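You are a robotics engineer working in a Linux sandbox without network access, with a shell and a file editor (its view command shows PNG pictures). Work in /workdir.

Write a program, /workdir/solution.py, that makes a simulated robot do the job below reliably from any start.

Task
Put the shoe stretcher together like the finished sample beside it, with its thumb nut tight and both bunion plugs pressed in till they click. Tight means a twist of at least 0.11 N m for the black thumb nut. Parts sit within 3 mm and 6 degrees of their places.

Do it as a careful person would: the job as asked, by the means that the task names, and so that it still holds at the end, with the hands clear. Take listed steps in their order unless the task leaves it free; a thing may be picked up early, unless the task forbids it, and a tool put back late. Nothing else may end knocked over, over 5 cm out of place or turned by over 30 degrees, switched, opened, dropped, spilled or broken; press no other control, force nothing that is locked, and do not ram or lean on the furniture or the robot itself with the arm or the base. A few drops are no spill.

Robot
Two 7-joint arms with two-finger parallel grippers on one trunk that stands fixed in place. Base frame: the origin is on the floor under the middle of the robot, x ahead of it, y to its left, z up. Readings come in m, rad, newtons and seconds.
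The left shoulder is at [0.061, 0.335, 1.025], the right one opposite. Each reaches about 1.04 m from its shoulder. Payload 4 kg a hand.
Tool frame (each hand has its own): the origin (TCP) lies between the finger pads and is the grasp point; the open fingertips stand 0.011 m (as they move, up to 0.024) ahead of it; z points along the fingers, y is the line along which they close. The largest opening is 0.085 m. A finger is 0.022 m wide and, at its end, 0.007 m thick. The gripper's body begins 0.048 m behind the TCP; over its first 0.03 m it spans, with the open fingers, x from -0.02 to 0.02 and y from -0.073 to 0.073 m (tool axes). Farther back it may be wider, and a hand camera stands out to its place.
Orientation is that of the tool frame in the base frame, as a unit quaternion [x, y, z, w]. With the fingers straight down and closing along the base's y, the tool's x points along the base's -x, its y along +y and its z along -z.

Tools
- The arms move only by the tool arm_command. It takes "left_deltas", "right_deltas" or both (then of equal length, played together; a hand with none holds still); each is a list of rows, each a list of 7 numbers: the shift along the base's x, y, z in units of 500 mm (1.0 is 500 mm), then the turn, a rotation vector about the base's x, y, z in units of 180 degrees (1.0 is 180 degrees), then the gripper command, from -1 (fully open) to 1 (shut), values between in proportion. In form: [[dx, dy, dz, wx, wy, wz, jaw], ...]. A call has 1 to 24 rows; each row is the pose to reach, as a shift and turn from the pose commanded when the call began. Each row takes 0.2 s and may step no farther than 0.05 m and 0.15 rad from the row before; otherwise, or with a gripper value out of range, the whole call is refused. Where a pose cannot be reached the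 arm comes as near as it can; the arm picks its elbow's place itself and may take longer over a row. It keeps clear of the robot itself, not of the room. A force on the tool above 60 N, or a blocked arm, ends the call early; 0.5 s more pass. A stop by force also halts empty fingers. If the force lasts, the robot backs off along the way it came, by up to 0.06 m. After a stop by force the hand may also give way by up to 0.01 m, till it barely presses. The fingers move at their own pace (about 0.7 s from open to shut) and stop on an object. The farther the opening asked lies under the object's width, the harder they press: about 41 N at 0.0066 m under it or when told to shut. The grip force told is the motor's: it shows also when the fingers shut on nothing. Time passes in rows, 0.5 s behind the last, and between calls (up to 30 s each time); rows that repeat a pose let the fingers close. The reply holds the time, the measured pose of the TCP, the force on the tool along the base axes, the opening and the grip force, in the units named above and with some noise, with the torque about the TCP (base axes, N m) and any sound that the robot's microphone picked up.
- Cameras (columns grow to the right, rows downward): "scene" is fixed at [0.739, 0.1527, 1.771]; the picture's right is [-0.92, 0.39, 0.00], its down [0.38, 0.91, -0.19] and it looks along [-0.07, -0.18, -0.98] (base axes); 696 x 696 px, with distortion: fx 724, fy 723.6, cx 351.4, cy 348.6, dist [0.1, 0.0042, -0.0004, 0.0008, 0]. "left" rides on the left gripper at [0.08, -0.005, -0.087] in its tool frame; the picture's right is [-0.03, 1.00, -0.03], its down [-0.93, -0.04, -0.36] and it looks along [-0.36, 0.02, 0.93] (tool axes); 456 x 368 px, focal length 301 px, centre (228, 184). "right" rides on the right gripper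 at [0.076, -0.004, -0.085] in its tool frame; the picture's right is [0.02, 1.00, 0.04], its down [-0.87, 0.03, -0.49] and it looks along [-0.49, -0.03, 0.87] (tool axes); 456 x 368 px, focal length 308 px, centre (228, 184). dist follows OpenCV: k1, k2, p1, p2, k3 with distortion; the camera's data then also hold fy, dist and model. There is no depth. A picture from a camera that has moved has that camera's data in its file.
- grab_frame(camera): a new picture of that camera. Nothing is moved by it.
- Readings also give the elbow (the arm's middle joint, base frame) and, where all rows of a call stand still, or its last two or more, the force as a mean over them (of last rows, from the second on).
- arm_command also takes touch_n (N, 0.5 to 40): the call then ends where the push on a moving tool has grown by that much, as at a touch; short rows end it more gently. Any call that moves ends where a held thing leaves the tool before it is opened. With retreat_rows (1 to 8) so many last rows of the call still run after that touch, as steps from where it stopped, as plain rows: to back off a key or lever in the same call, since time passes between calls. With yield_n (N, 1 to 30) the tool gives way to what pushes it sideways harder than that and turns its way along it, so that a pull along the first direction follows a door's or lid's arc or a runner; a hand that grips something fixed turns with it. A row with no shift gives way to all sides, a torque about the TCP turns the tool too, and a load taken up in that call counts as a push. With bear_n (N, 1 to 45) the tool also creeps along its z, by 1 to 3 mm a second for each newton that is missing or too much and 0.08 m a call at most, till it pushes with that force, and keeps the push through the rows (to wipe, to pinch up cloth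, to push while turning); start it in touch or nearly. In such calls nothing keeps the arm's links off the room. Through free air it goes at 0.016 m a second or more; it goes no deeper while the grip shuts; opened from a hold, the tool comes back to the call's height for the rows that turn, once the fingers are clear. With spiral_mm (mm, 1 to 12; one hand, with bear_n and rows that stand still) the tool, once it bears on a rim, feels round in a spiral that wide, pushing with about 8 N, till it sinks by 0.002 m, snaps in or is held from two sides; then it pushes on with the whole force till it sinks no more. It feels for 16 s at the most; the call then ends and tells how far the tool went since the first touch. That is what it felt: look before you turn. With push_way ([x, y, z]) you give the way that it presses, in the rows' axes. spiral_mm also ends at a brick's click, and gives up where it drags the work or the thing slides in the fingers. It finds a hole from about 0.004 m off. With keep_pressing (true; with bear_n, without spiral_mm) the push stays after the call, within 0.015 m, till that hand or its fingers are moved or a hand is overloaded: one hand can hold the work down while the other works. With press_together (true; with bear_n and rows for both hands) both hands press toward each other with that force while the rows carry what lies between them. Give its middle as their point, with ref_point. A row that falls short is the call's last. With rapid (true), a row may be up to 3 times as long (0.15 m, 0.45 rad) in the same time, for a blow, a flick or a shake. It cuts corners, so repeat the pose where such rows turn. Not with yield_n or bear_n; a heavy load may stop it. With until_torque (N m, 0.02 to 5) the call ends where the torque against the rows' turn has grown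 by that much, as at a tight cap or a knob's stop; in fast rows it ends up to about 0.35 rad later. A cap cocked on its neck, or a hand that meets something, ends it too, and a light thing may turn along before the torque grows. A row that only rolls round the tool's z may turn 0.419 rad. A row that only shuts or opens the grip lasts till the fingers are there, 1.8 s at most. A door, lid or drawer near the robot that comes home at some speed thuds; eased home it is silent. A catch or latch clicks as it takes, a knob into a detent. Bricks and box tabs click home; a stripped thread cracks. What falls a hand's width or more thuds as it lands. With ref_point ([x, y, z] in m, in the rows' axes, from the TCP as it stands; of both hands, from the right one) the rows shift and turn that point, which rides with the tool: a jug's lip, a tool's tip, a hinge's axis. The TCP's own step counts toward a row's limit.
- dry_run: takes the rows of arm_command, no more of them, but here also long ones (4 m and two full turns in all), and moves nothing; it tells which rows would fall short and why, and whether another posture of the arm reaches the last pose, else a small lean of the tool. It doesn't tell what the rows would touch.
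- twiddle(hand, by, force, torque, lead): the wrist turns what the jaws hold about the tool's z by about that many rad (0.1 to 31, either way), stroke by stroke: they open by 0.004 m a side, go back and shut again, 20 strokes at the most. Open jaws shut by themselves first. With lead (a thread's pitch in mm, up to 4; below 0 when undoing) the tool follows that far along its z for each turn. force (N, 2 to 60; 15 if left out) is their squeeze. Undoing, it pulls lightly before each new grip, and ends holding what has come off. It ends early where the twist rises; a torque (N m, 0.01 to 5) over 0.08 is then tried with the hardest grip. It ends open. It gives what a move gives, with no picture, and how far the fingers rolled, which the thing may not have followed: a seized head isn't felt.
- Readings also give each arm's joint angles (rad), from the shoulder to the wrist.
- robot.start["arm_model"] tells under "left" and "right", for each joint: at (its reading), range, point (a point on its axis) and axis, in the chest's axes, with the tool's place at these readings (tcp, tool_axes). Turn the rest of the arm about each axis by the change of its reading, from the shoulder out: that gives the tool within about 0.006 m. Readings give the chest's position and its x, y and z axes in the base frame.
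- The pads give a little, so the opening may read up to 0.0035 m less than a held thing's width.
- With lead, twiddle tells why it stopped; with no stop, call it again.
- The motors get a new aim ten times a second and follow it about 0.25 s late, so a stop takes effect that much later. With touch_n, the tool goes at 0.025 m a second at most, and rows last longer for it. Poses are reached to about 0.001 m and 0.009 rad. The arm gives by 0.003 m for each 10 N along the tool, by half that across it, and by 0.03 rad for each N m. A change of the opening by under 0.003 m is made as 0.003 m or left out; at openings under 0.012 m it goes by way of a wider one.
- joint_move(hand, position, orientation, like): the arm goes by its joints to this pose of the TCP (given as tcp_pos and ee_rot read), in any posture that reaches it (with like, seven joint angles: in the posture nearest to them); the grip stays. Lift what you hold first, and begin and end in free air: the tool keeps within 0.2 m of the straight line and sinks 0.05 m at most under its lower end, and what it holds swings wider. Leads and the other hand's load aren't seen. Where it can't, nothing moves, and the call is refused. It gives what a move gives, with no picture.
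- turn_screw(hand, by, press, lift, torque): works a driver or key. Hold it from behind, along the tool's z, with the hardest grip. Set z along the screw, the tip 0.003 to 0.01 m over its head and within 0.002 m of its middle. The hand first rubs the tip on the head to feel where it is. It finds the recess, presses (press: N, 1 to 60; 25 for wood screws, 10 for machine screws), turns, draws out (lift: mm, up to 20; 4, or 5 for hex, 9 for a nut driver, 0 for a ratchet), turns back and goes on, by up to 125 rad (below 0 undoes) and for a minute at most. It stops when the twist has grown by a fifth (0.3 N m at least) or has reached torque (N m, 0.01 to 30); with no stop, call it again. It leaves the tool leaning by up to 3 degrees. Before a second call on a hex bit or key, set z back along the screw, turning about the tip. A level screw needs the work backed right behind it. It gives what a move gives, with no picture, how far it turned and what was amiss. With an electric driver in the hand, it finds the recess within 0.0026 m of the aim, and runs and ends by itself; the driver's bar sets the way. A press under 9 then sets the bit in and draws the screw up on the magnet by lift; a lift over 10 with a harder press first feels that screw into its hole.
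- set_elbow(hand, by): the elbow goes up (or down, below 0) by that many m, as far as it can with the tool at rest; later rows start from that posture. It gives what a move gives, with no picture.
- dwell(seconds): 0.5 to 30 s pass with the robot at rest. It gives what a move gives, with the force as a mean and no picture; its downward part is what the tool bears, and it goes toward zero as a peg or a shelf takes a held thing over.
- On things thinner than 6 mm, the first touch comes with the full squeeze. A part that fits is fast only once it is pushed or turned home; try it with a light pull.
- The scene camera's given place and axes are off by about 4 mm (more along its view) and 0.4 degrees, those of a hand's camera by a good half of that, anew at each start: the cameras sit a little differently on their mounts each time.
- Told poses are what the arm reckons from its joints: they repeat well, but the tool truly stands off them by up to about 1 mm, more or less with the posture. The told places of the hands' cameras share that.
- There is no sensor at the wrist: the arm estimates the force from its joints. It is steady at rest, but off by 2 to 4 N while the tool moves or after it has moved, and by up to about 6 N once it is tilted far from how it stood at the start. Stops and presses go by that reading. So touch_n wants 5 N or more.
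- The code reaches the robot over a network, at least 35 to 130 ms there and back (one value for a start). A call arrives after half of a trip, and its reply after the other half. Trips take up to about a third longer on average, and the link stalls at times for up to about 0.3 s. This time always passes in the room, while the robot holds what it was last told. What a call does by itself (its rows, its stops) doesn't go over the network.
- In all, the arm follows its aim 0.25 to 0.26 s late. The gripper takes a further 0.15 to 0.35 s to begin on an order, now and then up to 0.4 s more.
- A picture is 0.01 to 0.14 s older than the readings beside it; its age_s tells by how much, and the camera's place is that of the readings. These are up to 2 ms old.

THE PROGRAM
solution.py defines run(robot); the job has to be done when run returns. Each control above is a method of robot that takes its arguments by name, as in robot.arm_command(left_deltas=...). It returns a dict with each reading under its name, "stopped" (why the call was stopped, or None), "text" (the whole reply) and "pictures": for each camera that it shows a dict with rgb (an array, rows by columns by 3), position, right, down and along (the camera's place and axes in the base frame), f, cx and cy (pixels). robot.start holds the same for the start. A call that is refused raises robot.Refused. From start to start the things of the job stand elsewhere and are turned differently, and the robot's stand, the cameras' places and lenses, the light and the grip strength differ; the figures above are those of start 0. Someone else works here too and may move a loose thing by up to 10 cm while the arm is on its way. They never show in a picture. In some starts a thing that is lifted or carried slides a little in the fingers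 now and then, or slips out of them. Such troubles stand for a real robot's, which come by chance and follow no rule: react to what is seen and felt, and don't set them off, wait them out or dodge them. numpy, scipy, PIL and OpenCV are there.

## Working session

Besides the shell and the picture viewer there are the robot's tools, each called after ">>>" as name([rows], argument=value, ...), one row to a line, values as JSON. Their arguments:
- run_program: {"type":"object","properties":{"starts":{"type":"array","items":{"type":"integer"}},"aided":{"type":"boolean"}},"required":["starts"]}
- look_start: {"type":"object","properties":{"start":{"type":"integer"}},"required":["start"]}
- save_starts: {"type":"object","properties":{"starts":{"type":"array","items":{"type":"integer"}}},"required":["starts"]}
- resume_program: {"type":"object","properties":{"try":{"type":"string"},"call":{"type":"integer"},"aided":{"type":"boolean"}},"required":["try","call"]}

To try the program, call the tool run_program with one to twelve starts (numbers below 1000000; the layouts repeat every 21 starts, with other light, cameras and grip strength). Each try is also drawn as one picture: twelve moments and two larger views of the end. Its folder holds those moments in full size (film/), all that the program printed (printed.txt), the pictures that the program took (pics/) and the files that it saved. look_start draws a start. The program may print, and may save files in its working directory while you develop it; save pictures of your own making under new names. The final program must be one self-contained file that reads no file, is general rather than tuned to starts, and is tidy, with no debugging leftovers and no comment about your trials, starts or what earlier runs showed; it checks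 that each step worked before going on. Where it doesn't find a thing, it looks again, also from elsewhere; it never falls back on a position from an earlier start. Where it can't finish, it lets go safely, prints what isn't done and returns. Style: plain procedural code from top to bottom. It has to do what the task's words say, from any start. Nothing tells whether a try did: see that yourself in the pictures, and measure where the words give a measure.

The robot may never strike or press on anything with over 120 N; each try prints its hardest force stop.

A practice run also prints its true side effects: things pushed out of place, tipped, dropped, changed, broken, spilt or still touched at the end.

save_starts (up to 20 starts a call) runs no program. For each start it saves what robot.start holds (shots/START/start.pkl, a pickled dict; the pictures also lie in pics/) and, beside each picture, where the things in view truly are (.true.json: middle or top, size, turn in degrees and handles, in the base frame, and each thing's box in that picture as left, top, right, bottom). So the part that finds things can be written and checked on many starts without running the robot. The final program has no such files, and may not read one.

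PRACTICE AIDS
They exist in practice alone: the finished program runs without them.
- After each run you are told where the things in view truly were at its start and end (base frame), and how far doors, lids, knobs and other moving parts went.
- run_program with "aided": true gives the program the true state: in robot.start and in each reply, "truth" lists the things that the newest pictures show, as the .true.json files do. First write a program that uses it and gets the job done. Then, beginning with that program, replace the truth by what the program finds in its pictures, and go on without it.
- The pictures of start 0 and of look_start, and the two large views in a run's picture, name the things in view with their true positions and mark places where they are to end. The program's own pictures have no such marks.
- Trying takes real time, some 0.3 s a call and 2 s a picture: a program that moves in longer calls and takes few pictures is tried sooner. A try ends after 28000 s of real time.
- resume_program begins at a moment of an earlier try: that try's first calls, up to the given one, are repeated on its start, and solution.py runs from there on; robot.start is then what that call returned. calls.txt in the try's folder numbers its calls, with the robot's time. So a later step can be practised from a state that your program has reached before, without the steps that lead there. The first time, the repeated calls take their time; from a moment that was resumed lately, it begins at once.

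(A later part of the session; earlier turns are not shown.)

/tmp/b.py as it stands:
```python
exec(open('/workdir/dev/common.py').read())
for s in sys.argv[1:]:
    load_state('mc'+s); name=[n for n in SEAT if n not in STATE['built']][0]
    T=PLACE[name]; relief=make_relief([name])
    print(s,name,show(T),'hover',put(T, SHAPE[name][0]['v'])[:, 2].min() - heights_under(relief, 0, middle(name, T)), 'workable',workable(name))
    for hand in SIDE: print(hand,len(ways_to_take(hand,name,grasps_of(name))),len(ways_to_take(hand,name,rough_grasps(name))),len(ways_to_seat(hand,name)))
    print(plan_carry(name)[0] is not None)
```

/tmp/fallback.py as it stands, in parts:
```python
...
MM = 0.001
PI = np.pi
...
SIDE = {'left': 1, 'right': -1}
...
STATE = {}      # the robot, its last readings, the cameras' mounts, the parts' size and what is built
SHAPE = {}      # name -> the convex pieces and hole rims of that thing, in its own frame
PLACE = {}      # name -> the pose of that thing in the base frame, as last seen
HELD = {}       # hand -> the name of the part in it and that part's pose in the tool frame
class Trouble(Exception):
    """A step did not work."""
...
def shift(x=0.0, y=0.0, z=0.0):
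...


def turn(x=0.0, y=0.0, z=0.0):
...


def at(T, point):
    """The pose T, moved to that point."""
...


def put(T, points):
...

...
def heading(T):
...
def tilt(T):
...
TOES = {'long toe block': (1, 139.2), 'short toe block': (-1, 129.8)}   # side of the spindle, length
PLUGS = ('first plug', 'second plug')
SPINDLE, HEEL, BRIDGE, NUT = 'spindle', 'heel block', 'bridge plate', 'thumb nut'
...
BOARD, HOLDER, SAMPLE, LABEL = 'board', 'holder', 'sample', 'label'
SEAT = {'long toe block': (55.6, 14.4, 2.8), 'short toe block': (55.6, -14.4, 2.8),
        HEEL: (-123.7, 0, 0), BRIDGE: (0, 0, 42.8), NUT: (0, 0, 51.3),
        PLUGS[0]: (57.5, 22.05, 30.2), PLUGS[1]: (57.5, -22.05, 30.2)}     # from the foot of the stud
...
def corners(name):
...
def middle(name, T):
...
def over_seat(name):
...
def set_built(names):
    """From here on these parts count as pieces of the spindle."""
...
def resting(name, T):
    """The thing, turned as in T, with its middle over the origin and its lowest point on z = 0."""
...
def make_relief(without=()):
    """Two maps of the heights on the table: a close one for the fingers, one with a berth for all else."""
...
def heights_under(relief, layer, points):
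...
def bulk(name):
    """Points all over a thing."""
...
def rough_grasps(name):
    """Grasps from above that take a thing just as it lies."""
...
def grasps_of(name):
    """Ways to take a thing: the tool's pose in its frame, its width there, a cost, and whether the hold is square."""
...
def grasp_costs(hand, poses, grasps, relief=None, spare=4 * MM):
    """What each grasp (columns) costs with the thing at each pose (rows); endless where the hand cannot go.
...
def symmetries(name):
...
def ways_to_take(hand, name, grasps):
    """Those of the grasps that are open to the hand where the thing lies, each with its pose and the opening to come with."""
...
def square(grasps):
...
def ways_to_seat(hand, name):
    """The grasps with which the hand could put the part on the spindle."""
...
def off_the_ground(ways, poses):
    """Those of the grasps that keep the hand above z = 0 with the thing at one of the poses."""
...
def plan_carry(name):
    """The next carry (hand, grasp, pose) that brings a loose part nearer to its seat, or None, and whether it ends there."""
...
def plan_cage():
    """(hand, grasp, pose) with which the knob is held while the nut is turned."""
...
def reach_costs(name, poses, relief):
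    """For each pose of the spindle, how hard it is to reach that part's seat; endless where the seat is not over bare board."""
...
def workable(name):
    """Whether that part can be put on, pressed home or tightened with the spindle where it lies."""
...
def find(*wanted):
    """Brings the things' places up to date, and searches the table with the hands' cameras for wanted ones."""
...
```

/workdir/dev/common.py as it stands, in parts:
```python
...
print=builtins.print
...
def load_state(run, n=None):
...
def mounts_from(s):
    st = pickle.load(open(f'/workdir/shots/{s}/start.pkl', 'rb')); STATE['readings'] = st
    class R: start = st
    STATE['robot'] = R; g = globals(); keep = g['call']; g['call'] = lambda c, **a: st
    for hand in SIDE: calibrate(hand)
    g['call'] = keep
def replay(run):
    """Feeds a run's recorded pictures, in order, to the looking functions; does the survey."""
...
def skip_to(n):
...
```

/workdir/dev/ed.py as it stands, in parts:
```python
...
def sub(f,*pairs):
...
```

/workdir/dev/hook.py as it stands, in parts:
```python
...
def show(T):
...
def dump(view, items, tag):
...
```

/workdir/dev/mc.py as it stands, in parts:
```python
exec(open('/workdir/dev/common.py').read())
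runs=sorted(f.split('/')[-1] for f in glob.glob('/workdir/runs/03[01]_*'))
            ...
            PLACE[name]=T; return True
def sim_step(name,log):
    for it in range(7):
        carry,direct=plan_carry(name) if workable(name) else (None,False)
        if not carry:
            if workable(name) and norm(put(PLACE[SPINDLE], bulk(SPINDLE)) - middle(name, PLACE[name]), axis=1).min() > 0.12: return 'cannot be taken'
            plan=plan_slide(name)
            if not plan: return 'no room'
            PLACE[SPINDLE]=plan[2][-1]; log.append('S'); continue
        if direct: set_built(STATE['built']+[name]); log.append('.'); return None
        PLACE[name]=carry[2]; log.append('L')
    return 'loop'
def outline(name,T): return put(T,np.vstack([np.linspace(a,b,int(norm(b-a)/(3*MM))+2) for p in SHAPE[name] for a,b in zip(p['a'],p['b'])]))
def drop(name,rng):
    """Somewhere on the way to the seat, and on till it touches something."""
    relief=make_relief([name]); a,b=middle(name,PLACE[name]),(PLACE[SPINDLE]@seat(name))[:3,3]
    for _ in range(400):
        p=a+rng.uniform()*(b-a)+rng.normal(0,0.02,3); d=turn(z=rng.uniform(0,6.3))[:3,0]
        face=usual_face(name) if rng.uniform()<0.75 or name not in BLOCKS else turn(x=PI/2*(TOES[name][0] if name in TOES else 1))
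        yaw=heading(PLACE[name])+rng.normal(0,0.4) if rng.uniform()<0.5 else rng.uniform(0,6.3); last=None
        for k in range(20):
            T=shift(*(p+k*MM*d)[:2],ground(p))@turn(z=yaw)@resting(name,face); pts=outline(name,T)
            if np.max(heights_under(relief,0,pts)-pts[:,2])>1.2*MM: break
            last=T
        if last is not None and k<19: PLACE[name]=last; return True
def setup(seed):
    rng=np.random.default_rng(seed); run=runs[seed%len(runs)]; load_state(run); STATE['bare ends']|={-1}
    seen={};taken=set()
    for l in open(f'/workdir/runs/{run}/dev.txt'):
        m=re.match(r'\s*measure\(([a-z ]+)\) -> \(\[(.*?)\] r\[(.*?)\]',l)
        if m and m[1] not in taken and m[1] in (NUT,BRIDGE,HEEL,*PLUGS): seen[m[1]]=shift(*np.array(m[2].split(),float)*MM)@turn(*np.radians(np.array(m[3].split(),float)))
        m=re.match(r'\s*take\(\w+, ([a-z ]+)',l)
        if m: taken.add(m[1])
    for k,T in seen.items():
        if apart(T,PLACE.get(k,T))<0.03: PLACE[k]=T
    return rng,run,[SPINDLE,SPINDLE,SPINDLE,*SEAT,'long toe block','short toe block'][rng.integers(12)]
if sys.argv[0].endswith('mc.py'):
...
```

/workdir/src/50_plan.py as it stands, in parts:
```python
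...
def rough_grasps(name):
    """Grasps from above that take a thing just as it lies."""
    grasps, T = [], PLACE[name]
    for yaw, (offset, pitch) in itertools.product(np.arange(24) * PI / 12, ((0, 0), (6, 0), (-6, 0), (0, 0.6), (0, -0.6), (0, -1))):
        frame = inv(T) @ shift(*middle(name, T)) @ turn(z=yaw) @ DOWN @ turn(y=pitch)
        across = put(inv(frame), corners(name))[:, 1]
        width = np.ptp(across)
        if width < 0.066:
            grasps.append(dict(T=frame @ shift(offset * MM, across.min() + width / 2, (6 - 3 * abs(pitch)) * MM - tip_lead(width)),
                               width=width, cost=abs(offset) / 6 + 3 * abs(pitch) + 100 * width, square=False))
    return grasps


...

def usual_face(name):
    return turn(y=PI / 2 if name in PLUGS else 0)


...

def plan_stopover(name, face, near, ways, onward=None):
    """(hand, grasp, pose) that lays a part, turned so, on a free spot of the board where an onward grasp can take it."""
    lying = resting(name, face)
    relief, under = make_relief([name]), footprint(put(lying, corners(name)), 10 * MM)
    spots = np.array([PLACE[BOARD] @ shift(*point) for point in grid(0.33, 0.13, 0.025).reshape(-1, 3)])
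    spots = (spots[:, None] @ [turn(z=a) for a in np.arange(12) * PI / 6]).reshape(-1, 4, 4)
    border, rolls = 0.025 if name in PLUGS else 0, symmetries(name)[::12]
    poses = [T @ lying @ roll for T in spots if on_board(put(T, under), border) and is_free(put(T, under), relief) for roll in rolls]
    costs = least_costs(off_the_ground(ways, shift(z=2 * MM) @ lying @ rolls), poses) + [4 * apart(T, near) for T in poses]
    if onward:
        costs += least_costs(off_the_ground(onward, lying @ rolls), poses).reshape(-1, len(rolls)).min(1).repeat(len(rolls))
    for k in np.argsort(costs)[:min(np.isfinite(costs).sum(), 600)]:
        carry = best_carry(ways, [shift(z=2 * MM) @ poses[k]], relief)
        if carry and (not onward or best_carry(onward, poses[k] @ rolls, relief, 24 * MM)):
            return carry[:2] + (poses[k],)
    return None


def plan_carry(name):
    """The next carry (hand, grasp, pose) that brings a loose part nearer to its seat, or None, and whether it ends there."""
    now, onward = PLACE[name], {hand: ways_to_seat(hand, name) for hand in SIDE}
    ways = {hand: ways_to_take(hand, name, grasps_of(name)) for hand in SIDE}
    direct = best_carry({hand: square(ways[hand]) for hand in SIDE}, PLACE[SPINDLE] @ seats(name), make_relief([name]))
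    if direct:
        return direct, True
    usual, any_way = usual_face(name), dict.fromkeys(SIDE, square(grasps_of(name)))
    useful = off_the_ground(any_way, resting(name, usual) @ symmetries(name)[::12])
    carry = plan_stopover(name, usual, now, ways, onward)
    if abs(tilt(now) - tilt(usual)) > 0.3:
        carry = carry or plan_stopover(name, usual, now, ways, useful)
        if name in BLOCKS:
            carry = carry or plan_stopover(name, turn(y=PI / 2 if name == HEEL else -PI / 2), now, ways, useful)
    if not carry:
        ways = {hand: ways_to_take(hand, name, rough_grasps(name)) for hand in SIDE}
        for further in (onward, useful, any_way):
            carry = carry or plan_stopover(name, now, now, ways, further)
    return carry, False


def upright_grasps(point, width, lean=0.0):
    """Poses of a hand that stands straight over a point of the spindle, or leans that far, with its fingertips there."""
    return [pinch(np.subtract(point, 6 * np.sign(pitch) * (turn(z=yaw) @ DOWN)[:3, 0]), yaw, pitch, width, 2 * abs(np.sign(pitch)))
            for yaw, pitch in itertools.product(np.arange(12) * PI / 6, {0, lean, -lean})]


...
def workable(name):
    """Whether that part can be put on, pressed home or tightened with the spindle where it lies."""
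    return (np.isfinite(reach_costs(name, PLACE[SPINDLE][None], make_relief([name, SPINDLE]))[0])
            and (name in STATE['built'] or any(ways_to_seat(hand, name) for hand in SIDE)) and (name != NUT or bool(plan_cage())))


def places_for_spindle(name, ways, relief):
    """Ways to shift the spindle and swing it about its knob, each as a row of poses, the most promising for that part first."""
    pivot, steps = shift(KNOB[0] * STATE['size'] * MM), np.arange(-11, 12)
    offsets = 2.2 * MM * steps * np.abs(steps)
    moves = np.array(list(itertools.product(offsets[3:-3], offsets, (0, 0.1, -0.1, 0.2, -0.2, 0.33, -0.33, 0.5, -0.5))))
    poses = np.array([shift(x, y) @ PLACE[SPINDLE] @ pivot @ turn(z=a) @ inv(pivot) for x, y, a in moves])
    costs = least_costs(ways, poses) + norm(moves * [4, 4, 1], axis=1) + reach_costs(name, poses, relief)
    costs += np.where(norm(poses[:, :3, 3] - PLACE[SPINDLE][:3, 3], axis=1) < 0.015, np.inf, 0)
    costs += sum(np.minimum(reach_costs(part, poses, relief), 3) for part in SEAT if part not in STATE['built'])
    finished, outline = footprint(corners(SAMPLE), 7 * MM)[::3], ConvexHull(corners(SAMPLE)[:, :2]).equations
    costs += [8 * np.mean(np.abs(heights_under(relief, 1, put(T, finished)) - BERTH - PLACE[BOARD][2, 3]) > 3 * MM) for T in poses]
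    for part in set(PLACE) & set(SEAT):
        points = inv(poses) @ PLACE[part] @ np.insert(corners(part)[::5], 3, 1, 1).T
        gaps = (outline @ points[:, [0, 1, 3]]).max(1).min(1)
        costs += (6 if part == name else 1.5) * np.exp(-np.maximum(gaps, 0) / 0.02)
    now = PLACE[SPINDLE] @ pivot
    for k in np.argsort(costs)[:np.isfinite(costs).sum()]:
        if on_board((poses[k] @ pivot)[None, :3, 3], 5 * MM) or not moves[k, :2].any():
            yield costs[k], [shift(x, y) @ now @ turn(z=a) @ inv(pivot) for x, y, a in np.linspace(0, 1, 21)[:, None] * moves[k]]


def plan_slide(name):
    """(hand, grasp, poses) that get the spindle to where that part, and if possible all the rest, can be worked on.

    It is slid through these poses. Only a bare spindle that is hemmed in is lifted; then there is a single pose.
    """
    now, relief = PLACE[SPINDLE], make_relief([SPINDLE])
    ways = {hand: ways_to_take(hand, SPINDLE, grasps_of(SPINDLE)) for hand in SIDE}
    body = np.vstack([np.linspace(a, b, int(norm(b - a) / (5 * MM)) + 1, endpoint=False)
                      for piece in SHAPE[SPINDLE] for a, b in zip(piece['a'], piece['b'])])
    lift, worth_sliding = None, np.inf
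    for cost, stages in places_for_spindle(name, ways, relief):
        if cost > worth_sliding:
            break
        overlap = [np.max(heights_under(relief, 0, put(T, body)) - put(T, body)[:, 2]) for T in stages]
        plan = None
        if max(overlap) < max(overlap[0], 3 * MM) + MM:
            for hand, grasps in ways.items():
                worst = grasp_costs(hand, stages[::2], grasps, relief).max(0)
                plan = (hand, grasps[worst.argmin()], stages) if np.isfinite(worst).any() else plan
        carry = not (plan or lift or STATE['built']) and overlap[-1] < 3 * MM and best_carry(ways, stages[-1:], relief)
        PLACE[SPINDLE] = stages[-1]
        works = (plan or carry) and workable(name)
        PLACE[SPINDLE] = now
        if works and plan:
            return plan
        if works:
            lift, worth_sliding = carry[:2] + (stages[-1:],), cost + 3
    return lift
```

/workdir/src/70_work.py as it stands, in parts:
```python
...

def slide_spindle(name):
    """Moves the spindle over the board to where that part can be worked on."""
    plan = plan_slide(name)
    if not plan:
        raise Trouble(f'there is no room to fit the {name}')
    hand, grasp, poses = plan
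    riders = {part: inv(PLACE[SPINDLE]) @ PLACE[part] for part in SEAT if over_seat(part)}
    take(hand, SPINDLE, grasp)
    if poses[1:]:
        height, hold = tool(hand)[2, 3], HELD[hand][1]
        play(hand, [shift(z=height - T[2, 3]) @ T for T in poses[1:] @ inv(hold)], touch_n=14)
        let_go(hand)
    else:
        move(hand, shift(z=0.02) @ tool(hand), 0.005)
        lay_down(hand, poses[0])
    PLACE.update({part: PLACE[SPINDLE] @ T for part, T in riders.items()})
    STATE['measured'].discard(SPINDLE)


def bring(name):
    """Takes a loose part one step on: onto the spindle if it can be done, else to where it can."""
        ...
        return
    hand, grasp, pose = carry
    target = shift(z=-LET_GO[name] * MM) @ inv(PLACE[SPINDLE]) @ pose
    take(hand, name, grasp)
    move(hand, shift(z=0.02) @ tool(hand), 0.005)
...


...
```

```bash
cd /workdir && python3 - <<'EOF'
exec(open('dev/ed.py').read())
sub('50',
'''    grasps, T = [], PLACE[name]
    for yaw, (offset, pitch) in itertools.product(np.arange(24) * PI / 12, ((0, 0), (6, 0), (-6, 0), (0, 0.6), (0, -0.6), (0, -1))):
''','''    grasps, T = [], PLACE[name]
    holds = [(0, 0), (6, 0), (-6, 0), (0, 0.6), (0, -0.6), (0, -1)] + [(36, 0), (-36, 0)] * (name in TOES)
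    for yaw, (offset, pitch) in itertools.product(heading(T) + np.arange(24) * PI / 12, holds):
''',
'''def usual_face(name):''','''def gap(points, others):
    """How far two sets of points lie apart, as seen from above."""
    return norm(np.reshape(points, (-1, 1, 3))[..., :2] - np.reshape(others, (-1, 3))[:, :2], axis=2).min(initial=np.inf)


def taken_up_by(name):
    return put(PLACE[name], bulk(name))


def loose_parts():
    return [part for part in SEAT if part in PLACE and not over_seat(part)]


def usual_face(name):''',
'''def plan_stopover(name, face, near, ways, onward=None):
    """(hand, grasp, pose) that lays a part, turned so, on a free spot of the board where an onward grasp can take it."""
''','''def plan_stopover(name, face, near, ways, onward=None, room=()):
    """(hand, grasp, pose) that lays a part, turned so, on a free spot of the board where an onward grasp can take it.

    The spot is well clear of the points in room.
    """
''',
'''    spots = (spots[:, None] @ [turn''','''    spots = spots[[gap(T[:3, 3], room) > 0.04 + norm(under, axis=1).max() for T in spots]]
    spots = (spots[:, None] @ [turn''',
'''def upright_grasps(''','''def plan_clearing(name, room):
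    """(hand, grasp, pose) that takes a loose part away from those points, or None."""
    now, onward = PLACE[name], dict.fromkeys(SIDE, square(grasps_of(name)))
    ways = {hand: ways_to_take(hand, name, grasps_of(name) + rough_grasps(name)) for hand in SIDE}
    return plan_stopover(name, usual_face(name), now, ways, onward, room) or plan_stopover(name, now, now, ways, onward, room)


def upright_grasps(''',
'''def places_for_spindle(name, ways, relief):''','''def places_for_spindle(name, ways, relief, final):''',
''' + norm(moves * [4, 4, 1], axis=1) + reach_costs(name, poses, relief)
''',''' + norm(moves * [4, 4, 1], axis=1) + (reach_costs(name, poses, relief) if final else 0)
''',
'''def plan_slide(name):
    """(hand, grasp, poses) that get the spindle to where that part, and if possible all the rest, can be worked on.

    It is slid through these poses. Only a bare spindle that is hemmed in is lifted; then there is a single pose.
''','''def plan_slide(name, final=True):
    """(hand, grasp, poses) that get the spindle to where that part, and if possible all the rest, can be worked on.

    It is slid through these poses. Only a bare spindle that is hemmed in is lifted; then there is a single pose.
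    A move that is not final only gets it more room.
''',
"places_for_spindle(name, ways, relief):\n        if cost","places_for_spindle(name, ways, relief, final):\n        if cost",
"(plan or carry) and workable(name)","(plan or carry) and (not final or workable(name))",
'''    return lift
''','''    return lift


def room_for_slide(name):
    """The points that the spindle would pass over on such a move, if no loose part were in its way."""
    loose = {part: PLACE.pop(part) for part in loose_parts()}
    plan = plan_slide(name)
    PLACE.update(loose)
    return [put(T, corners(SAMPLE)[::10]) for T in plan[2][::2]] if plan else []
''')
sub('70',
('def slide_spindle(name):','    riders ='),'''def put_away(name, room):
    """Takes a loose part away from those points; tells whether there was a way to."""
    inspect(name)
    carry = plan_clearing(name, room)
    if carry:
        hand, grasp, pose = carry
        take(hand, name, grasp)
        move(hand, shift(z=0.02) @ tool(hand), 0.005)
        lay_down(hand, pose)
    return bool(carry)


def slide_spindle(name):
    """Moves the spindle toward where that part can be worked on, or first a loose part that is in its way."""
    plan = plan_slide(name)
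    if not plan:
        room = room_for_slide(name)
        if any(gap(taken_up_by(part), room) < 0.02 and put_away(part, room) for part in loose_parts()):
            return
        plan = plan_slide(name, final=False)
    if not plan:
        raise Trouble(f'there is no room to fit the {name}')
    hand, grasp, poses = plan
''',
'''def bring(name):''','''def make_room(name):
    """Moves the nearest thing that can be moved away from a part that the fingers cannot get at."""
    room = taken_up_by(name)
    gaps = {other: gap(taken_up_by(other), room) for other in loose_parts() + [SPINDLE] if other != name}
    for other in sorted(gaps, key=gaps.get):
        if other == SPINDLE and gaps[other] < 0.1:
            slide_spindle(name)
            return
        if gaps[other] < 0.045 and put_away(other, room):
            return
    raise Trouble(f'the {name} cannot be taken where it lies')


def bring(name):''',
('''        if workable(name) and norm(put(PLACE[SPINDLE], bulk''','''        return
    hand, grasp, pose = carry
    target'''),'''        if workable(name):
            make_room(name)
        else:
            slide_spindle(name)
''')
s=open('dev/mc.py').read()
a=s.index('def sim_step'); b=s.index('def outline')
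s=s[:a]+'''LOG=[]; CUR={}
def take(hand,name,grasp): CUR['n']=name; CUR['T']=PLACE.pop(name); HELD.clear(); HELD[hand]=name,np.eye(4); CUR['sq']=grasp['square']
def lay_down(hand,pose): PLACE[CUR['n']]=pose; HELD.clear(); LOG.append('U' if CUR['n']==SPINDLE else 'A' if CUR['n']!=CUR['step'] else 'L' if CUR['sq'] else 'R')
def put_on(*a): set_built(STATE['built']+[CUR['n']]); HELD.clear(); LOG.append('.')
def play(hand,poses,**k): PLACE[SPINDLE]=poses[-1]; LOG.append('S')
def let_go(h): HELD.clear()
def move(*a): pass
def tool(h): return CUR['T']
def inspect(name):
    T=PLACE[name]
    if name in PLUGS or name == NUT: PLACE[name] = shift(*T[:3, 3]) @ turn(z=np.arctan2(T[1, 2], T[0, 2])) @ turn(y=tilt(T))
def sim_step(name,log):
    CUR['step']=name; LOG.clear()
    try:
        for it in range(8):
            bring(name)
            if name in STATE['built']: return None
        return 'loop'
    except Trouble as e: return str(e)
    finally: log+=LOG
'''+s[b:]
open('dev/mc.py','w').write(s)
EOF
cat dev/ed.py; sed -n '/^def put_away/,/^def stand_over/p' src/70_work.py
```

```text
import sys
def sub(f,*pairs):
    import glob
    f=glob.glob(f'/workdir/src/{f}*')[0] if f[0].isdigit() else f
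    s=open(f).read()
    for a,b in zip(pairs[::2],pairs[1::2]):
        if isinstance(a,tuple):
            i=s.index(a[0]); j=s.index(a[1],i+1) if a[1] else len(s); s=s[:i]+b+s[j:]
        else:
            assert s.count(a)==1,(s.count(a),a); s=s.replace(a,b)
    open(f,'w').write(s)
def put_away(name, room):
    """Takes a loose part away from those points; tells whether there was a way to."""
    inspect(name)
    carry = plan_clearing(name, room)
    if carry:
        hand, grasp, pose = carry
        take(hand, name, grasp)
        move(hand, shift(z=0.02) @ tool(hand), 0.005)
        lay_down(hand, pose)
    return bool(carry)


def slide_spindle(name):
    """Moves the spindle toward where that part can be worked on, or first a loose part that is in its way."""
    plan = plan_slide(name)
    if not plan:
        room = room_for_slide(name)
        if any(gap(taken_up_by(part), room) < 0.02 and put_away(part, room) for part in loose_parts()):
            return
        plan = plan_slide(name, final=False)
    if not plan:
        raise Trouble(f'there is no room to fit the {name}')
    hand, grasp, poses = plan
    riders = {part: inv(PLACE[SPINDLE]) @ PLACE[part] for part in SEAT if over_seat(part)}
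    take(hand, SPINDLE, grasp)
    if poses[1:]:
        height, hold = tool(hand)[2, 3], HELD[hand][1]
        play(hand, [shift(z=height - T[2, 3]) @ T for T in poses[1:] @ inv(hold)], touch_n=14)
        let_go(hand)
    else:
        move(hand, shift(z=0.02) @ tool(hand), 0.005)
        lay_down(hand, poses[0])
    PLACE.update({part: PLACE[SPINDLE] @ T for part, T in riders.items()})
    STATE['measured'].discard(SPINDLE)


def make_room(name):
    """Moves the nearest thing that can be moved away from a part that the fingers cannot get at."""
    room = taken_up_by(name)
    gaps = {other: gap(taken_up_by(other), room) for other in loose_parts() + [SPINDLE] if other != name}
    for other in sorted(gaps, key=gaps.get):
        if other == SPINDLE and gaps[other] < 0.1:
            slide_spindle(name)
            return
        if gaps[other] < 0.045 and put_away(other, room):
            return
    raise Trouble(f'the {name} cannot be taken where it lies')


def bring(name):
    """Takes a loose part one step on: onto the spindle if it can be done, else to where it can."""
    inspect(name)
    if name in PLUGS and over_seat(name):
        return
    carry, direct = plan_carry(name) if workable(name) else (None, False)
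    if not carry:
        STATE['failed grasps'].clear()
        if workable(name):
            make_room(name)
        else:
            slide_spindle(name)
        return
    hand, grasp, pose = carry
    target = shift(z=-LET_GO[name] * MM) @ inv(PLACE[SPINDLE]) @ pose
    take(hand, name, grasp)
    move(hand, shift(z=0.02) @ tool(hand), 0.005)
    if direct:
        put_on(hand, grasp, target)
    else:
        lay_down(hand, pose)


def stand_over(name, hands, grasps, relief):
```

```bash
cd /workdir && cat > /tmp/c.py <<'EOF'
exec(open('/workdir/dev/common.py').read())
run='042_start730002'; replay(run); skip_to(248); find(SPINDLE,'long toe block'); skip_to(251); inspect('long toe block')
os.makedirs('/workdir/runs/mcx',exist_ok=True); pickle.dump(({k:v for k,v in STATE.items() if k not in('robot','readings')},dict(PLACE),{}),open('/workdir/runs/mcx/state0000.pkl','wb'))
c=plan_carry('long toe block')[0]; print(c and (c[0],show(c[1]['T']),c[1]['width'],c[1]['opening'],show(c[2])))
c=plan_clearing('short toe block',taken_up_by('long toe block')); print(c and (c[0],show(c[1]['T']),c[1]['width'],c[1]['opening'],show(c[2])))
EOF
rm -rf runs/mc*; python3 /tmp/c.py; export OMP_NUM_THREADS=1 OPENBLAS_NUM_THREADS=1; (timeout 1700 python3 dev/mc.py "range(0,1000,2)" > /tmp/mc1.txt 2>&1 & timeout 1700 python3 dev/mc.py "range(1,1000,2)" > /tmp/mc2.txt 2>&1; wait); cat /tmp/mc[12].txt | wc -l; grep -h "FAIL\|[AR][.LS]" /tmp/mc[12].txt; grep -A8 Trace /tmp/mc[12].txt
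```

```text
None
('right', '[ -7.8 -17.7  44.3] r[  0.  175.5  40.2]', np.float64(0.04151969946835111), np.float64(0.05951969946835111), '[ 617.  -215.2  734.2] r[ -0.    0.  -89.5]')
Still running in the background as job /tmp/bash_jobs.1000/1a559637ba99 (pid 14043).
```

```bash
sleep 560; cat /tmp/mc[12].txt | wc -l; grep -h "FAIL\|[AR][.LS]" /tmp/mc[12].txt; grep -A8 Trace /tmp/mc[12].txt; grep -c "[. ]d[.LSAR]* " /tmp/mc[12].txt
```

```text
325
0 030_start300006 long toe block dSRL......R. ok 12
4 030_start300010 first plug R.SR....dSSSSSSSS FAIL first plug loop 45
6 030_start300012 heel block S..dL...R.. ok 10
8 030_start300014 first plug L....S.dR.R. ok 12
10 030_start300038 second plug S.....R.dR. ok 16
14 031_start300018 spindle ....S..R. ok 15
16 031_start300020 bridge plate ...dS...R. ok 11
18 031_start300022 long toe block d.L...S..R. ok 11
20 031_start300024 long toe block d......R. ok 8
22 031_start300026 second plug ....S..dR. ok 8
24 030_start300006 short toe block SL.d.....R. ok 9
28 030_start300010 thumb nut R.SR...d.R.L. ok 12
30 030_start300012 spindle SL.....R.. ok 10
32 030_start300014 long toe block d....S..R. ok 9
34 030_start300038 spindle S.....R.. ok 10
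38 031_start300018 spindle ......R. ok 6
40 031_start300020 bridge plate ...dS.S..R. ok 15
42 031_start300022 spindle ....S..R. ok 8
44 031_start300024 first plug .....dR.R. ok 11
48 030_start300006 spindle L.....L.R. ok 8
50 030_start300008 second plug .....L.dR. ok 9
52 030_start300010 short toe block R.dS.S...R.L. ok 13
54 030_start300012 long toe block dSRLL.....R.. ok 13
56 030_start300014 short toe block L.dL...S..R. ok 10
58 030_start300038 bridge plate S...d..R.. ok 11
62 031_start300018 heel block ..d....R. ok 8
64 031_start300020 bridge plate ...dS...R. ok 12
66 031_start300022 short toe block .d...S..R. ok 10
68 031_start300024 heel block ..dL....R. ok 9
72 030_start300006 short toe block SL.dLL.....R. ok 12
76 030_start300010 bridge plate R.SR..d..R.L. ok 11
78 030_start300012 first plug S.....dR.. ok 11
80 030_start300014 long toe block dRLL....S..R. ok 14
82 030_start300038 first plug S.....dR.. ok 11
86 031_start300018 short toe block .d.....R. ok 10
88 031_start300020 bridge plate ...d...R. ok 8
90 031_start300022 thumb nut .L...dS..R. ok 11
92 031_start300024 heel block ..d....R. ok 7
100 030_start300010 second plug R.SR....R.dSL. ok 18
102 030_start300012 heel block S..dL...R.. ok 10
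104 030_start300014 first plug L....S.dR.R. ok 12
106 030_start300038 bridge plate S...d..R.. ok 10
110 031_start300018 thumb nut ....d..R. ok 7
112 031_start300020 spindle S......R. ok 9
114 031_start300022 spindle .L...S..R. ok 9
118 031_start300026 short toe block .dRLL...S... ok 10
120 030_start300006 long toe block dSL......R. ok 10
124 030_start300010 long toe block d.SR....R.L. ok 9
126 030_start300012 long toe block dURL.....R.. ok 11
128 030_start300014 first plug L....S.dR.R. ok 11
130 030_start300038 first plug S.....dR.. ok 10
132 031_start300015 long toe block dRLL......L. ok 12
134 031_start300018 second plug ......dR. ok 9
136 031_start300020 short toe block .d.....R. ok 10
138 031_start300022 thumb nut .L...dS..R. ok 12
140 031_start300024 thumb nut ....d..R. ok 7
144 030_start300006 long toe block dSL......R. ok 9
148 030_start300010 spindle R.R.S...R.L. ok 10
150 030_start300012 bridge plate S...d..R.. ok 9
152 030_start300014 first plug L....S.dR.R. ok 11
154 030_start300038 long toe block dS...S..R.. ok 13
158 031_start300018 heel block ..d....R. ok 6
160 031_start300020 spindle S......R. ok 10
162 031_start300022 bridge plate .L..d.S..R. ok 9
166 031_start300026 short toe block .dRL...S... ok 9
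168 030_start300006 short toe block SL.dLL.....R. ok 12
170 030_start300008 second plug .....L.dR. ok 8
172 030_start300010 short toe block R.dLS....R.L. ok 17
174 030_start300012 short toe block S.dRLL....R.. ok 12
176 030_start300014 spindle L.L...S..R. ok 10
178 030_start300038 bridge plate S...dS..R.. ok 13
182 031_start300018 second plug ......dR. ok 7
184 031_start300020 short toe block .d.....R. ok 7
186 031_start300022 spindle .S....S.R. ok 14
188 031_start300024 heel block ..dL....R. ok 9
192 030_start300006 second plug SL......dSR. ok 14
194 030_start300008 short toe block .dRLL....L.. ok 10
196 030_start300010 long toe block d.SR....R.L. ok 12
198 030_start300012 short toe block S.dRLL....R.. ok 14
200 030_start300014 spindle .....S.R. ok 9
202 030_start300038 spindle L....S.R.. ok 9
206 031_start300018 bridge plate ...d...R. ok 7
208 031_start300020 long toe block dL......R. ok 11
210 031_start300022 long toe block d.L...S..R. ok 11
216 030_start300006 short toe block SL.d.....R. ok 15
220 030_start300010 second plug R.SR....R.dSR. ok 19
222 030_start300012 short toe block S.dL....R.. ok 13
224 030_start300014 second plug L....S..dSR. ok 16
226 030_start300038 long toe block dSL...S..R.. ok 22
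230 031_start300018 thumb nut ....dS..R. ok 14
232 031_start300020 thumb nut ....d..R. ok 7
234 031_start300022 heel block .L.dL..S..R. ok 11
240 030_start300006 long toe block dSRL......R. ok 13
242 030_start300008 first plug .....dR.. ok 7
244 030_start300010 short toe block R.dS.S...R.L. ok 15
246 030_start300012 first plug S.....dR.. ok 10
248 030_start300014 bridge plate L...dS...R. ok 14
250 030_start300038 short toe block S.d....R.. ok 11
254 031_start300018 long toe block d......R. ok 9
256 031_start300020 heel block ..d....R. ok 7
258 031_start300022 bridge plate .L..d.S..R. ok 10
260 031_start300024 short toe block .d.....R. ok 8
262 031_start300026 first plug ....S.dR.. ok 10
264 030_start300006 spindle L....S.L.R. ok 13
268 030_start300010 first plug R.SR....dSSSSSSSS FAIL first plug loop 45
270 030_start300012 bridge plate S...d..R.. ok 10
272 030_start300014 spindle L.L...S..R. ok 10
274 030_start300038 bridge plate S...dS..R.. ok 13
278 031_start300018 bridge plate ...dA...R. ok 13
280 031_start300020 short toe block .d.....R. ok 10
282 031_start300022 second plug .L...S..dR. ok 10
288 030_start300006 spindle L..S....R. ok 9
292 030_start300010 short toe block R.dSRL.S...R.L. ok 17
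294 030_start300012 spindle L.....R.. ok 7
296 030_start300014 spindle ......R. ok 7
298 030_start300038 heel block S..d...R.. ok 11
306 031_start300022 second plug .L...S..dR. ok 10
308 031_start300024 thumb nut ....d..R. ok 8
312 030_start300006 spindle .S....L.R. ok 11
316 030_start300010 spindle R.R.S...R.L. ok 13
318 030_start300012 spindle S.....R.. ok 10
320 030_start300014 long toe block d....S..R. ok 10
322 030_start300038 spindle .....R.. ok 7
3 030_start300009 second plug L.L...S..dSR. ok 15
5 030_start300011 first plug .....dR.. ok 8
7 030_start300013 short toe block .d.....R. ok 7
9 030_start300017 heel block S..d...R.. ok 11
11 030_start300059 spindle S......R. ok 9
13 031_start300016 long toe block dRLL.....S.R. ok 12
15 031_start300019 short toe block .dRLL....R.. ok 11
23 031_start300031 spindle R.R....R.SL. ok 11
31 030_start300013 bridge plate ...d...R. ok 8
33 030_start300017 long toe block dS...S..R.. ok 14
35 030_start300059 spindle S......R. ok 10
37 031_start300016 spindle ......R. ok 6
39 031_start300019 short toe block .d....R.. ok 7
47 031_start300031 spindle SR.R....R.SL. ok 13
53 030_start300011 second plug ......dR. ok 5
55 030_start300013 short toe block .d.....R. ok 7
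57 030_start300017 spindle .....R.. ok 7
61 031_start300016 heel block ..dRL...S.R. ok 10
63 031_start300019 heel block ..d...R.. ok 7
71 031_start300031 short toe block R.dS....R.SSL. ok 24
73 030_start300007 second plug ..L....dR. ok 6
75 030_start300009 thumb nut L.L...dASS... ok 24
79 030_start300013 spindle ....S..R. ok 10
81 030_start300017 spindle L....S.R.. ok 10
83 030_start300059 first plug S.....dR.R. ok 13
85 031_start300016 first plug .....dS.R. ok 9
87 031_start300019 thumb nut ....d.R.. ok 7
93 031_start300025 short toe block .dRLL....L.. ok 20
95 031_start300031 heel block R.SR.d...R.L. ok 12
103 030_start300013 bridge plate ...dS.S..R. ok 14
105 030_start300017 long toe block dSLR.....SR.. ok 20
107 030_start300059 spindle ......R. ok 8
109 031_start300016 bridge plate ...d..S.R. ok 9
111 031_start300019 heel block ..dRL...R.. ok 11
119 031_start300031 heel block R.SR.d...R.L. ok 12
121 030_start300007 long toe block dRL..L..... ok 9
123 030_start300009 spindle S.L...SSSSSSSS FAIL thumb nut loop 40
127 030_start300013 bridge plate ...d...R. ok 6
129 030_start300017 bridge plate S...d..R.. ok 11
131 030_start300059 heel block S..dL....R. ok 11
133 031_start300016 bridge plate ...dS..S.R. ok 16
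135 031_start300019 heel block ..d...R.. ok 6
143 031_start300031 short toe block R.dS.S...R.L. ok 12
147 030_start300009 spindle S.L...SSSSSSSS FAIL thumb nut loop 41
151 030_start300013 first plug .....dR.R. ok 9
153 030_start300017 first plug S.....dR.. ok 10
155 030_start300059 spindle S......R. ok 10
157 031_start300016 spindle .L...S.R.R. ok 11
159 031_start300019 long toe block dRL.....R.. ok 9
167 031_start300031 second plug R.SR....R.dSL. ok 14
171 030_start300009 second plug L.L...S..dSR. ok 14
173 030_start300011 second plug ......dR. ok 6
175 030_start300013 first plug .....d.R. ok 7
179 030_start300059 short toe block S.d.....R. ok 12
181 031_start300016 first plug .....dS.R. ok 9
183 031_start300019 short toe block .dRLL....R.. ok 14
191 031_start300031 spindle SR.R....R.SL. ok 11
199 030_start300013 heel block ..d....R. ok 6
201 030_start300017 long toe block dS.....R.. ok 14
203 030_start300059 long toe block dS......SR. ok 20
205 031_start300016 bridge plate ...d..S.R. ok 10
207 031_start300019 spindle S.L...S.R.. ok 13
209 031_start300021 first plug .....dR.. ok 7
215 031_start300031 long toe block dR.SR....R.L. ok 13
217 030_start300007 first plug ..L...dR.. ok 6
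223 030_start300013 short toe block .d.....R. ok 6
225 030_start300017 long toe block dS.....SR.. ok 18
227 030_start300059 short toe block S.d.....R. ok 13
229 031_start300016 bridge plate ...d..S.R. ok 11
233 031_start300021 spindle .....R.. ok 8
237 031_start300025 second plug .....L.dR. ok 9
239 031_start300031 second plug R.SR....R.dSR. ok 18
247 030_start300013 long toe block dR......R. ok 9
251 030_start300059 spindle S......R. ok 12
253 031_start300016 thumb nut ....d.S.R. ok 10
257 031_start300021 second plug .....L.dR. ok 10
263 031_start300031 long toe block d.SR....R.L. ok 11
265 030_start300007 first plug ..L...dR.. ok 7
271 030_start300013 short toe block .d.....R. ok 7
273 030_start300017 spindle S.....R.. ok 11
275 030_start300059 spindle ......R. ok 7
277 031_start300016 spindle .L...S.L.R. ok 11
279 031_start300019 bridge plate ...d..R.. ok 7
281 031_start300021 bridge plate ...dS..RRRRRRRR FAIL first plug loop 32
285 031_start300025 first plug .....dR.. ok 8
287 031_start300031 short toe block R.dSSSSRLL...S.R.L. ok 37
289 030_start300007 thumb nut ..L..dSSSSSSSS FAIL thumb nut loop 51
291 030_start300009 spindle S.L...SSSSSSSS FAIL thumb nut loop 43
295 030_start300013 spindle ......R. ok 7
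297 030_start300017 spindle S.....R.. ok 11
299 030_start300059 second plug S......dR. ok 10
301 031_start300016 spindle L.L...S.L.R. ok 12
303 031_start300019 short toe block .dR....R.. ok 9
311 031_start300031 short toe block R.dS....R.SSL. ok 24
319 030_start300013 long toe block d......R. ok 8
321 030_start300017 short toe block S.d....R.. ok 11
323 030_start300059 second plug S......dR. ok 10
/tmp/mc1.txt:127
/tmp/mc2.txt:122
```

```bash
cd /workdir && grep -h FAIL /tmp/mc[12].txt | cut -c1-4 | tr '\n' ' '; python3 dev/mcv.py 123 147 291 4 268 289 281; python3 /tmp/b.py 123 147 291 289 281 | cut -c1-120
```

```text
4 03 268  123  147  281  289  291  123 thumb nut [595.8 320.9 730.8] r[0. 0. 0.] hover -0.0012067289053997454 workable False
left 16 72 16
right 10 0 6
True
147 thumb nut [595.8 320.9 730.8] r[0. 0. 0.] hover -0.0012067289053997454 workable False
left 16 72 16
right 10 0 6
True
291 thumb nut [595.8 320.9 730.8] r[0. 0. 0.] hover -0.0012067289053997454 workable False
left 16 72 16
right 10 0 6
True
289 thumb nut [731.2 -70.9 725.7] r[0. 0. 0.] hover 2.2585256775897733e-08 workable True
left 0 0 10
right 0 0 16
False
281 first plug [ 630.6 -153.8  750.3] r[ 117.6   18.5 -117.6] hover 1.5873778957953277e-08 workable True
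left 24 7 0
right 33 68 2
True
```

View /workdir/v/a.png

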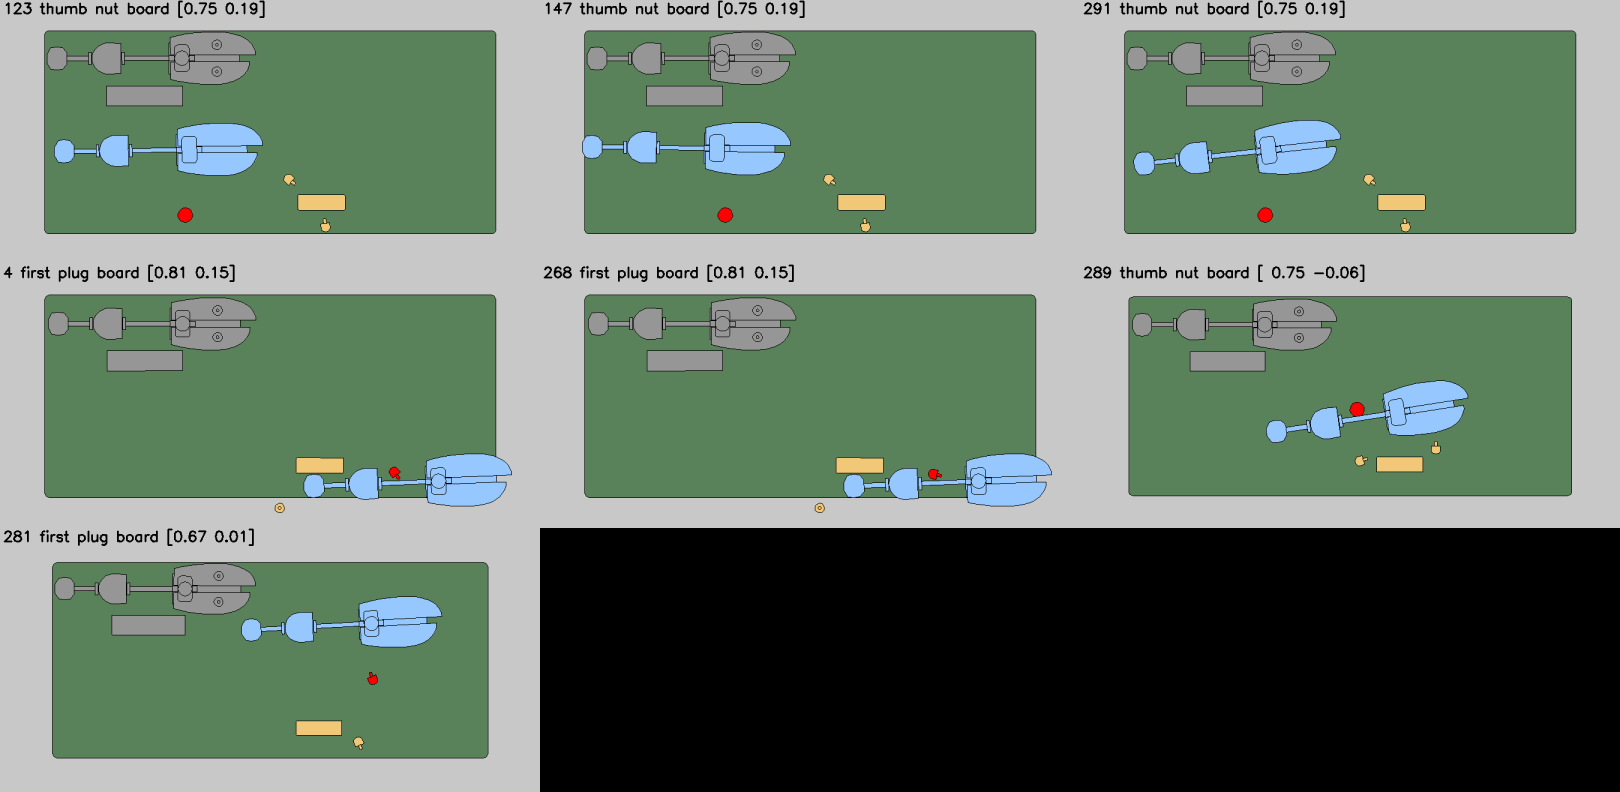

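```bash
cd /workdir && python3 - <<'EOF'
exec(open('dev/ed.py').read())
sub('50',
''' + norm(moves * [4, 4, 1], axis=1) + (reach_costs(name, poses, relief) if final else 0)
''',''' + norm(moves * [4, 4, 1], axis=1)
    costs += reach_costs(name, poses, relief) if final else 8 * np.abs((poses + poses @ pivot)[:, 1, 3])
''',
"A move that is not final only gets it more room.","A move that is not final only gets it more room, nearer to the middle between the arms.",
'''def plan_stopover(''','''def useful(name, ways):
    """Those of the grasps that can take the part as it usually lies."""
    return off_the_ground(ways, resting(name, usual_face(name)) @ symmetries(name)[::12])


def plan_stopover(''',
'''    useful = off_the_ground(any_way, resting(name, usual) @ symmetries(name)[::12])
''','',
"plan_stopover(name, usual, now, ways, useful)","plan_stopover(name, usual, now, ways, any_way)",
"now, ways, useful)\n    if not carry","now, ways, useful(name, any_way))\n    if not carry",
"(onward, useful, any_way)","(onward, useful(name, any_way), any_way)",
('''    return (np.isfinite(reach_costs(name, PLACE[SPINDLE][None]''','''

def places_for'''),'''    if not np.isfinite(reach_costs(name, PLACE[SPINDLE][None], make_relief([name, SPINDLE]))[0]) or name == NUT and not plan_cage():
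        return False
    return name in STATE['built'] or any(useful(name, {hand: ways_to_seat(hand, name) for hand in SIDE}).values())
''')
EOF
grep "take(.*plug" runs/031_start300024/dev.txt runs/030_start300013/dev.txt| cut -c1-150
cat > /tmp/d.py <<'EOF'
exec(open('/workdir/dev/mc.py').read())
_t=take
def take(h,n,g):
    if n in PLUGS: print(h,n,show(PLACE[n]),round(tilt(PLACE[n]),2),show(g['T']),g['square'],[len(ways_to_take(x,n,grasps_of(n))) for x in SIDE], round((middle(n,PLACE[n])[2]-PLACE[BOARD][2,3])*1000,1))
    _t(h,n,g)
for seed in (20,7):
    rng,run,thing=setup(seed)
    for name in SEAT: sim_step(name,[])
EOF
python3 /tmp/d.py; python3 dev/mc.py "(123,147,291,281)"
```

```text
runs/031_start300024/dev.txt: take(right, first plug, G<[18.4  0.  11.1] r[  -0.  -109.5   -0. ] c0.3 o34>) #377 t=873.4 real=1179
runs/031_start300024/dev.txt: take(right, second plug, G<[-18.3  -0.    3.6] r[65.7 73.6 63.7] c2.2 o40>) #461 t=994.4 real=1332
runs/031_start300024/dev.txt: take(right, second plug, G<[18.4  0.  13.3] r[  -0.  -109.5   -0. ] c0.4 o34>) #494 t=1052.0 real=1383
runs/030_start300013/dev.txt: take(right, first plug, G<[18.6  0.  12.8] r[  -0.  -114.1   -0. ] c0.4 o33>) #354 t=893.9 real=1196
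runs/030_start300013/dev.txt: take(right, second plug, G<[-18.6   2.   -2.2] r[-120.2   17.1 -117.2] c3.7 o35>) #445 t=1043.9 real=1368
runs/030_start300013/dev.txt: take(right, second plug, G<[18.7  0.  13.2] r[  -0.  -109.5   -0. ] c0.4 o33>) #477 t=1099.4 real=1415
right first plug [ 528.4 -193.2  740.8] r[-73.   65.3  74.6] 1.55 [18.4  0.  11.1] r[  -0.  -109.5   -0. ] True [17, 37] 8.1
right second plug [ 609.9 -106.6  740.6] r[ 83.2  56.7 -85.8] 1.54 [-18.3  -0.    3.6] r[59.2 77.2 57.4] False [0, 0] 8.0
right second plug [ 580.4 -160.8  740.7] r[ 36.6  82.6 -37.7] 1.54 [18.3  0.  12.8] r[  -0.  -114.1   -0. ] True [12, 44] 8.0
right first plug [576.2 -70.1 730.7] r[ 52.2  78.5 -52.2] 1.57 [18.7  0.  13.2] r[  -0.  -109.5   -0. ] True [9, 44] 7.6
right second plug [ 493.6 -199.9  718.9] r[-12.5  87.9  12.8] 1.54 [-18.6   1.9  -2.3] r[-120.9   15.9 -117.8] False [0, 0] -4.1
right second plug [ 567.4 -207.9  730.8] r[-54.3  75.9  55.8] 1.54 [18.7  0.  11.1] r[  -0.  -109.5   -0. ] True [24, 25] 7.7
123 030_start300009 spindle S.L...SSSSSSSS FAIL thumb nut loop 44
147 030_start300009 spindle S.L...SSSSSSSS FAIL thumb nut loop 45
291 030_start300009 spindle S.L...SSSSSSSS FAIL thumb nut loop 45
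281 031_start300021 bridge plate ...dS..SL.. ok 13
```

```bash
cd /workdir && cat > /tmp/e.py <<'EOF'
exec(open('/workdir/dev/common.py').read())
load_state('mc123'); name=NUT
now, relief = PLACE[SPINDLE], make_relief([SPINDLE]); print(show(now))
ways = {hand: ways_to_take(hand, SPINDLE, grasps_of(SPINDLE)) for hand in SIDE}; print({h:len(w) for h,w in ways.items()})
for final in (True,False):
    L=list(places_for_spindle(name,ways,relief,final)); print(final,len(L))
    for c,st in L[:5]: print(round(c,1),show(st[-1]))
    p=plan_slide(name,final); print('plan',p and show(p[2][-1]))
EOF
python3 /tmp/e.py
```

```text
[711.4 285.7 732. ] r[  0.    0.  -83.5]
{'left': 40, 'right': 0}
True 54
6.2 [632.2  19.5 732. ] r[  0.    0.  -83.5]
6.7 [661.  19. 732.] r[  0.   0. -95.]
6.7 [651.9  23.1 732. ] r[   0.     0.  -102.4]
6.7 [650.  19. 732.] r[  0.   0. -95.]
6.8 [624.2  22.9 732. ] r[  0.    0.  -77.8]
plan None
False 2390
7.7 [632.2  19.5 732. ] r[  0.    0.  -83.5]
7.9 [662.9  23.1 732. ] r[   0.     0.  -102.4]
7.9 [667.6  19.  732. ] r[  0.   0. -95.]
7.9 [661.  19. 732.] r[  0.   0. -95.]
7.9 [651.9  23.1 732. ] r[   0.     0.  -102.4]
plan [709.2 305.5 732. ] r[  0.    0.  -83.5]
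```

```bash
cd /workdir && cat >> /tmp/e.py <<'EOF'
body = np.vstack([np.linspace(a, b, int(norm(b - a) / (5 * MM)) + 1, endpoint=False) for piece in SHAPE[SPINDLE] for a, b in zip(piece['a'], piece['b'])])
for c,st in L[:3]:
    print(np.round([1000*np.max(heights_under(relief, 0, put(T, body)) - put(T, body)[:, 2]) for T in st],1))
    print(np.isfinite(grasp_costs('left', st[::2], ways['left'], relief)).sum(1))
print(len(room_for_slide(name)))
EOF
python3 /tmp/e.py | tail -7
```

```text
[-0.  -0.   4.7 12.8 15.6 15.5 12.9 12.9 13.  13.  12.8 14.7 15.1 10.1 10.1 10.1 10.1 10.1 10.1 10.1 10.1]
[40 39 39 34 33 31 30 24 14 10 12]
[-0.  -0.   6.2 12.8 15.6 15.7 14.4 12.9 12.9 12.8 12.9 15.3 15.4 10.1 10.1 10.1 10.1 12.  15.7 10.1 14.7]
[40 39 39 39 39 39 36 17 26 39 38]
[-0.  -0.  -0.  12.4 15.  15.7 15.7 14.4 12.9 12.8 12.8 15.4 13.2 10.1 10.1 10.1 10.1 15.3 15.7 15.7 15.7]
[40 39 39 39 39 39 32 15 26 39 32]
0
```

```bash
cd /workdir && python3 - <<'EOF'
exec(open('dev/ed.py').read())
sub('50','''    plan = plan_slide(name)
    PLACE.update(loose)''','''    plan = plan_slide(name) or plan_slide(name, final=False)
    PLACE.update(loose)''')
EOF
export OMP_NUM_THREADS=1 OPENBLAS_NUM_THREADS=1; python3 dev/mc.py "(123,147,291)" & python3 dev/mc.py "(289,71,75)"; wait
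```

```text
123 030_start300009 spindle S.L...ASAS..L. ok 29
289 030_start300007 thumb nut ..L..dSSSSSSSS FAIL thumb nut loop 57
147 030_start300009 spindle S.L...ASAS..L. ok 29
291 030_start300009 spindle S.L...ASAS..L. ok 28
71 031_start300031 short toe block R.dS....R.LSS. ok 33
75 030_start300009 thumb nut L.L...dASS... ok 25
```

```bash
cd /workdir && python3 - <<'EOF'
exec(open('dev/ed.py').read())
sub('50',"        costs += (6 if part == name else 1.5) * np.exp(-np.maximum(gaps, 0) / 0.02)\n","        costs += 6 * np.exp(-gaps / 0.02) if part == name else 1.5 * np.exp(-np.maximum(gaps, 0) / 0.02)\n",
"    for part in set(PLACE) & set(SEAT):\n        points = inv(poses)","    for part in loose_parts():\n        points = inv(poses)")
sub('dev/mc.py',"    return rng,run,[","    if seed>=10000: return rng,run,[BRIDGE,NUT,*PLUGS][rng.integers(4)]\n    return rng,run,[",
"p=a+rng.uniform()*(b-a)+rng.normal(0,0.02,3);","p=b+rng.normal(0,0.035,3) if seed>=10000 else a+rng.uniform()*(b-a)+rng.normal(0,0.02,3);")
EOF
export OMP_NUM_THREADS=1 OPENBLAS_NUM_THREADS=1; rm -rf runs/mc[0-9]*; (timeout 1150 python3 dev/mc.py "[289,4]+list(range(10000,11000,2))" > /tmp/mc1.txt 2>&1 & timeout 1150 python3 dev/mc.py "[268]+list(range(10001,11000,2))" > /tmp/mc2.txt 2>&1; wait) &
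sleep 575
```

```text
(no output)
```

```bash
sleep 577; cat /tmp/mc[12].txt | wc -l; grep -h "FAIL" /tmp/mc[12].txt; grep -A8 Trace /tmp/mc[12].txt; grep -ho "[.]d[A-Z]*" /tmp/mc[12].txt | sort | uniq -c | sort -rn | tr -s '\n ' ' '
```

```text
189
10160 030_start300014 bridge plate L...dSSSSSSSS FAIL bridge plate loop 57
 67 .dS 60 .dR 25 .d 11 .dSL 11 .dL 6 .dSR 5 .dSS 2 .dRL 1 .dSSSSSSSS 1 .dSSR 
```

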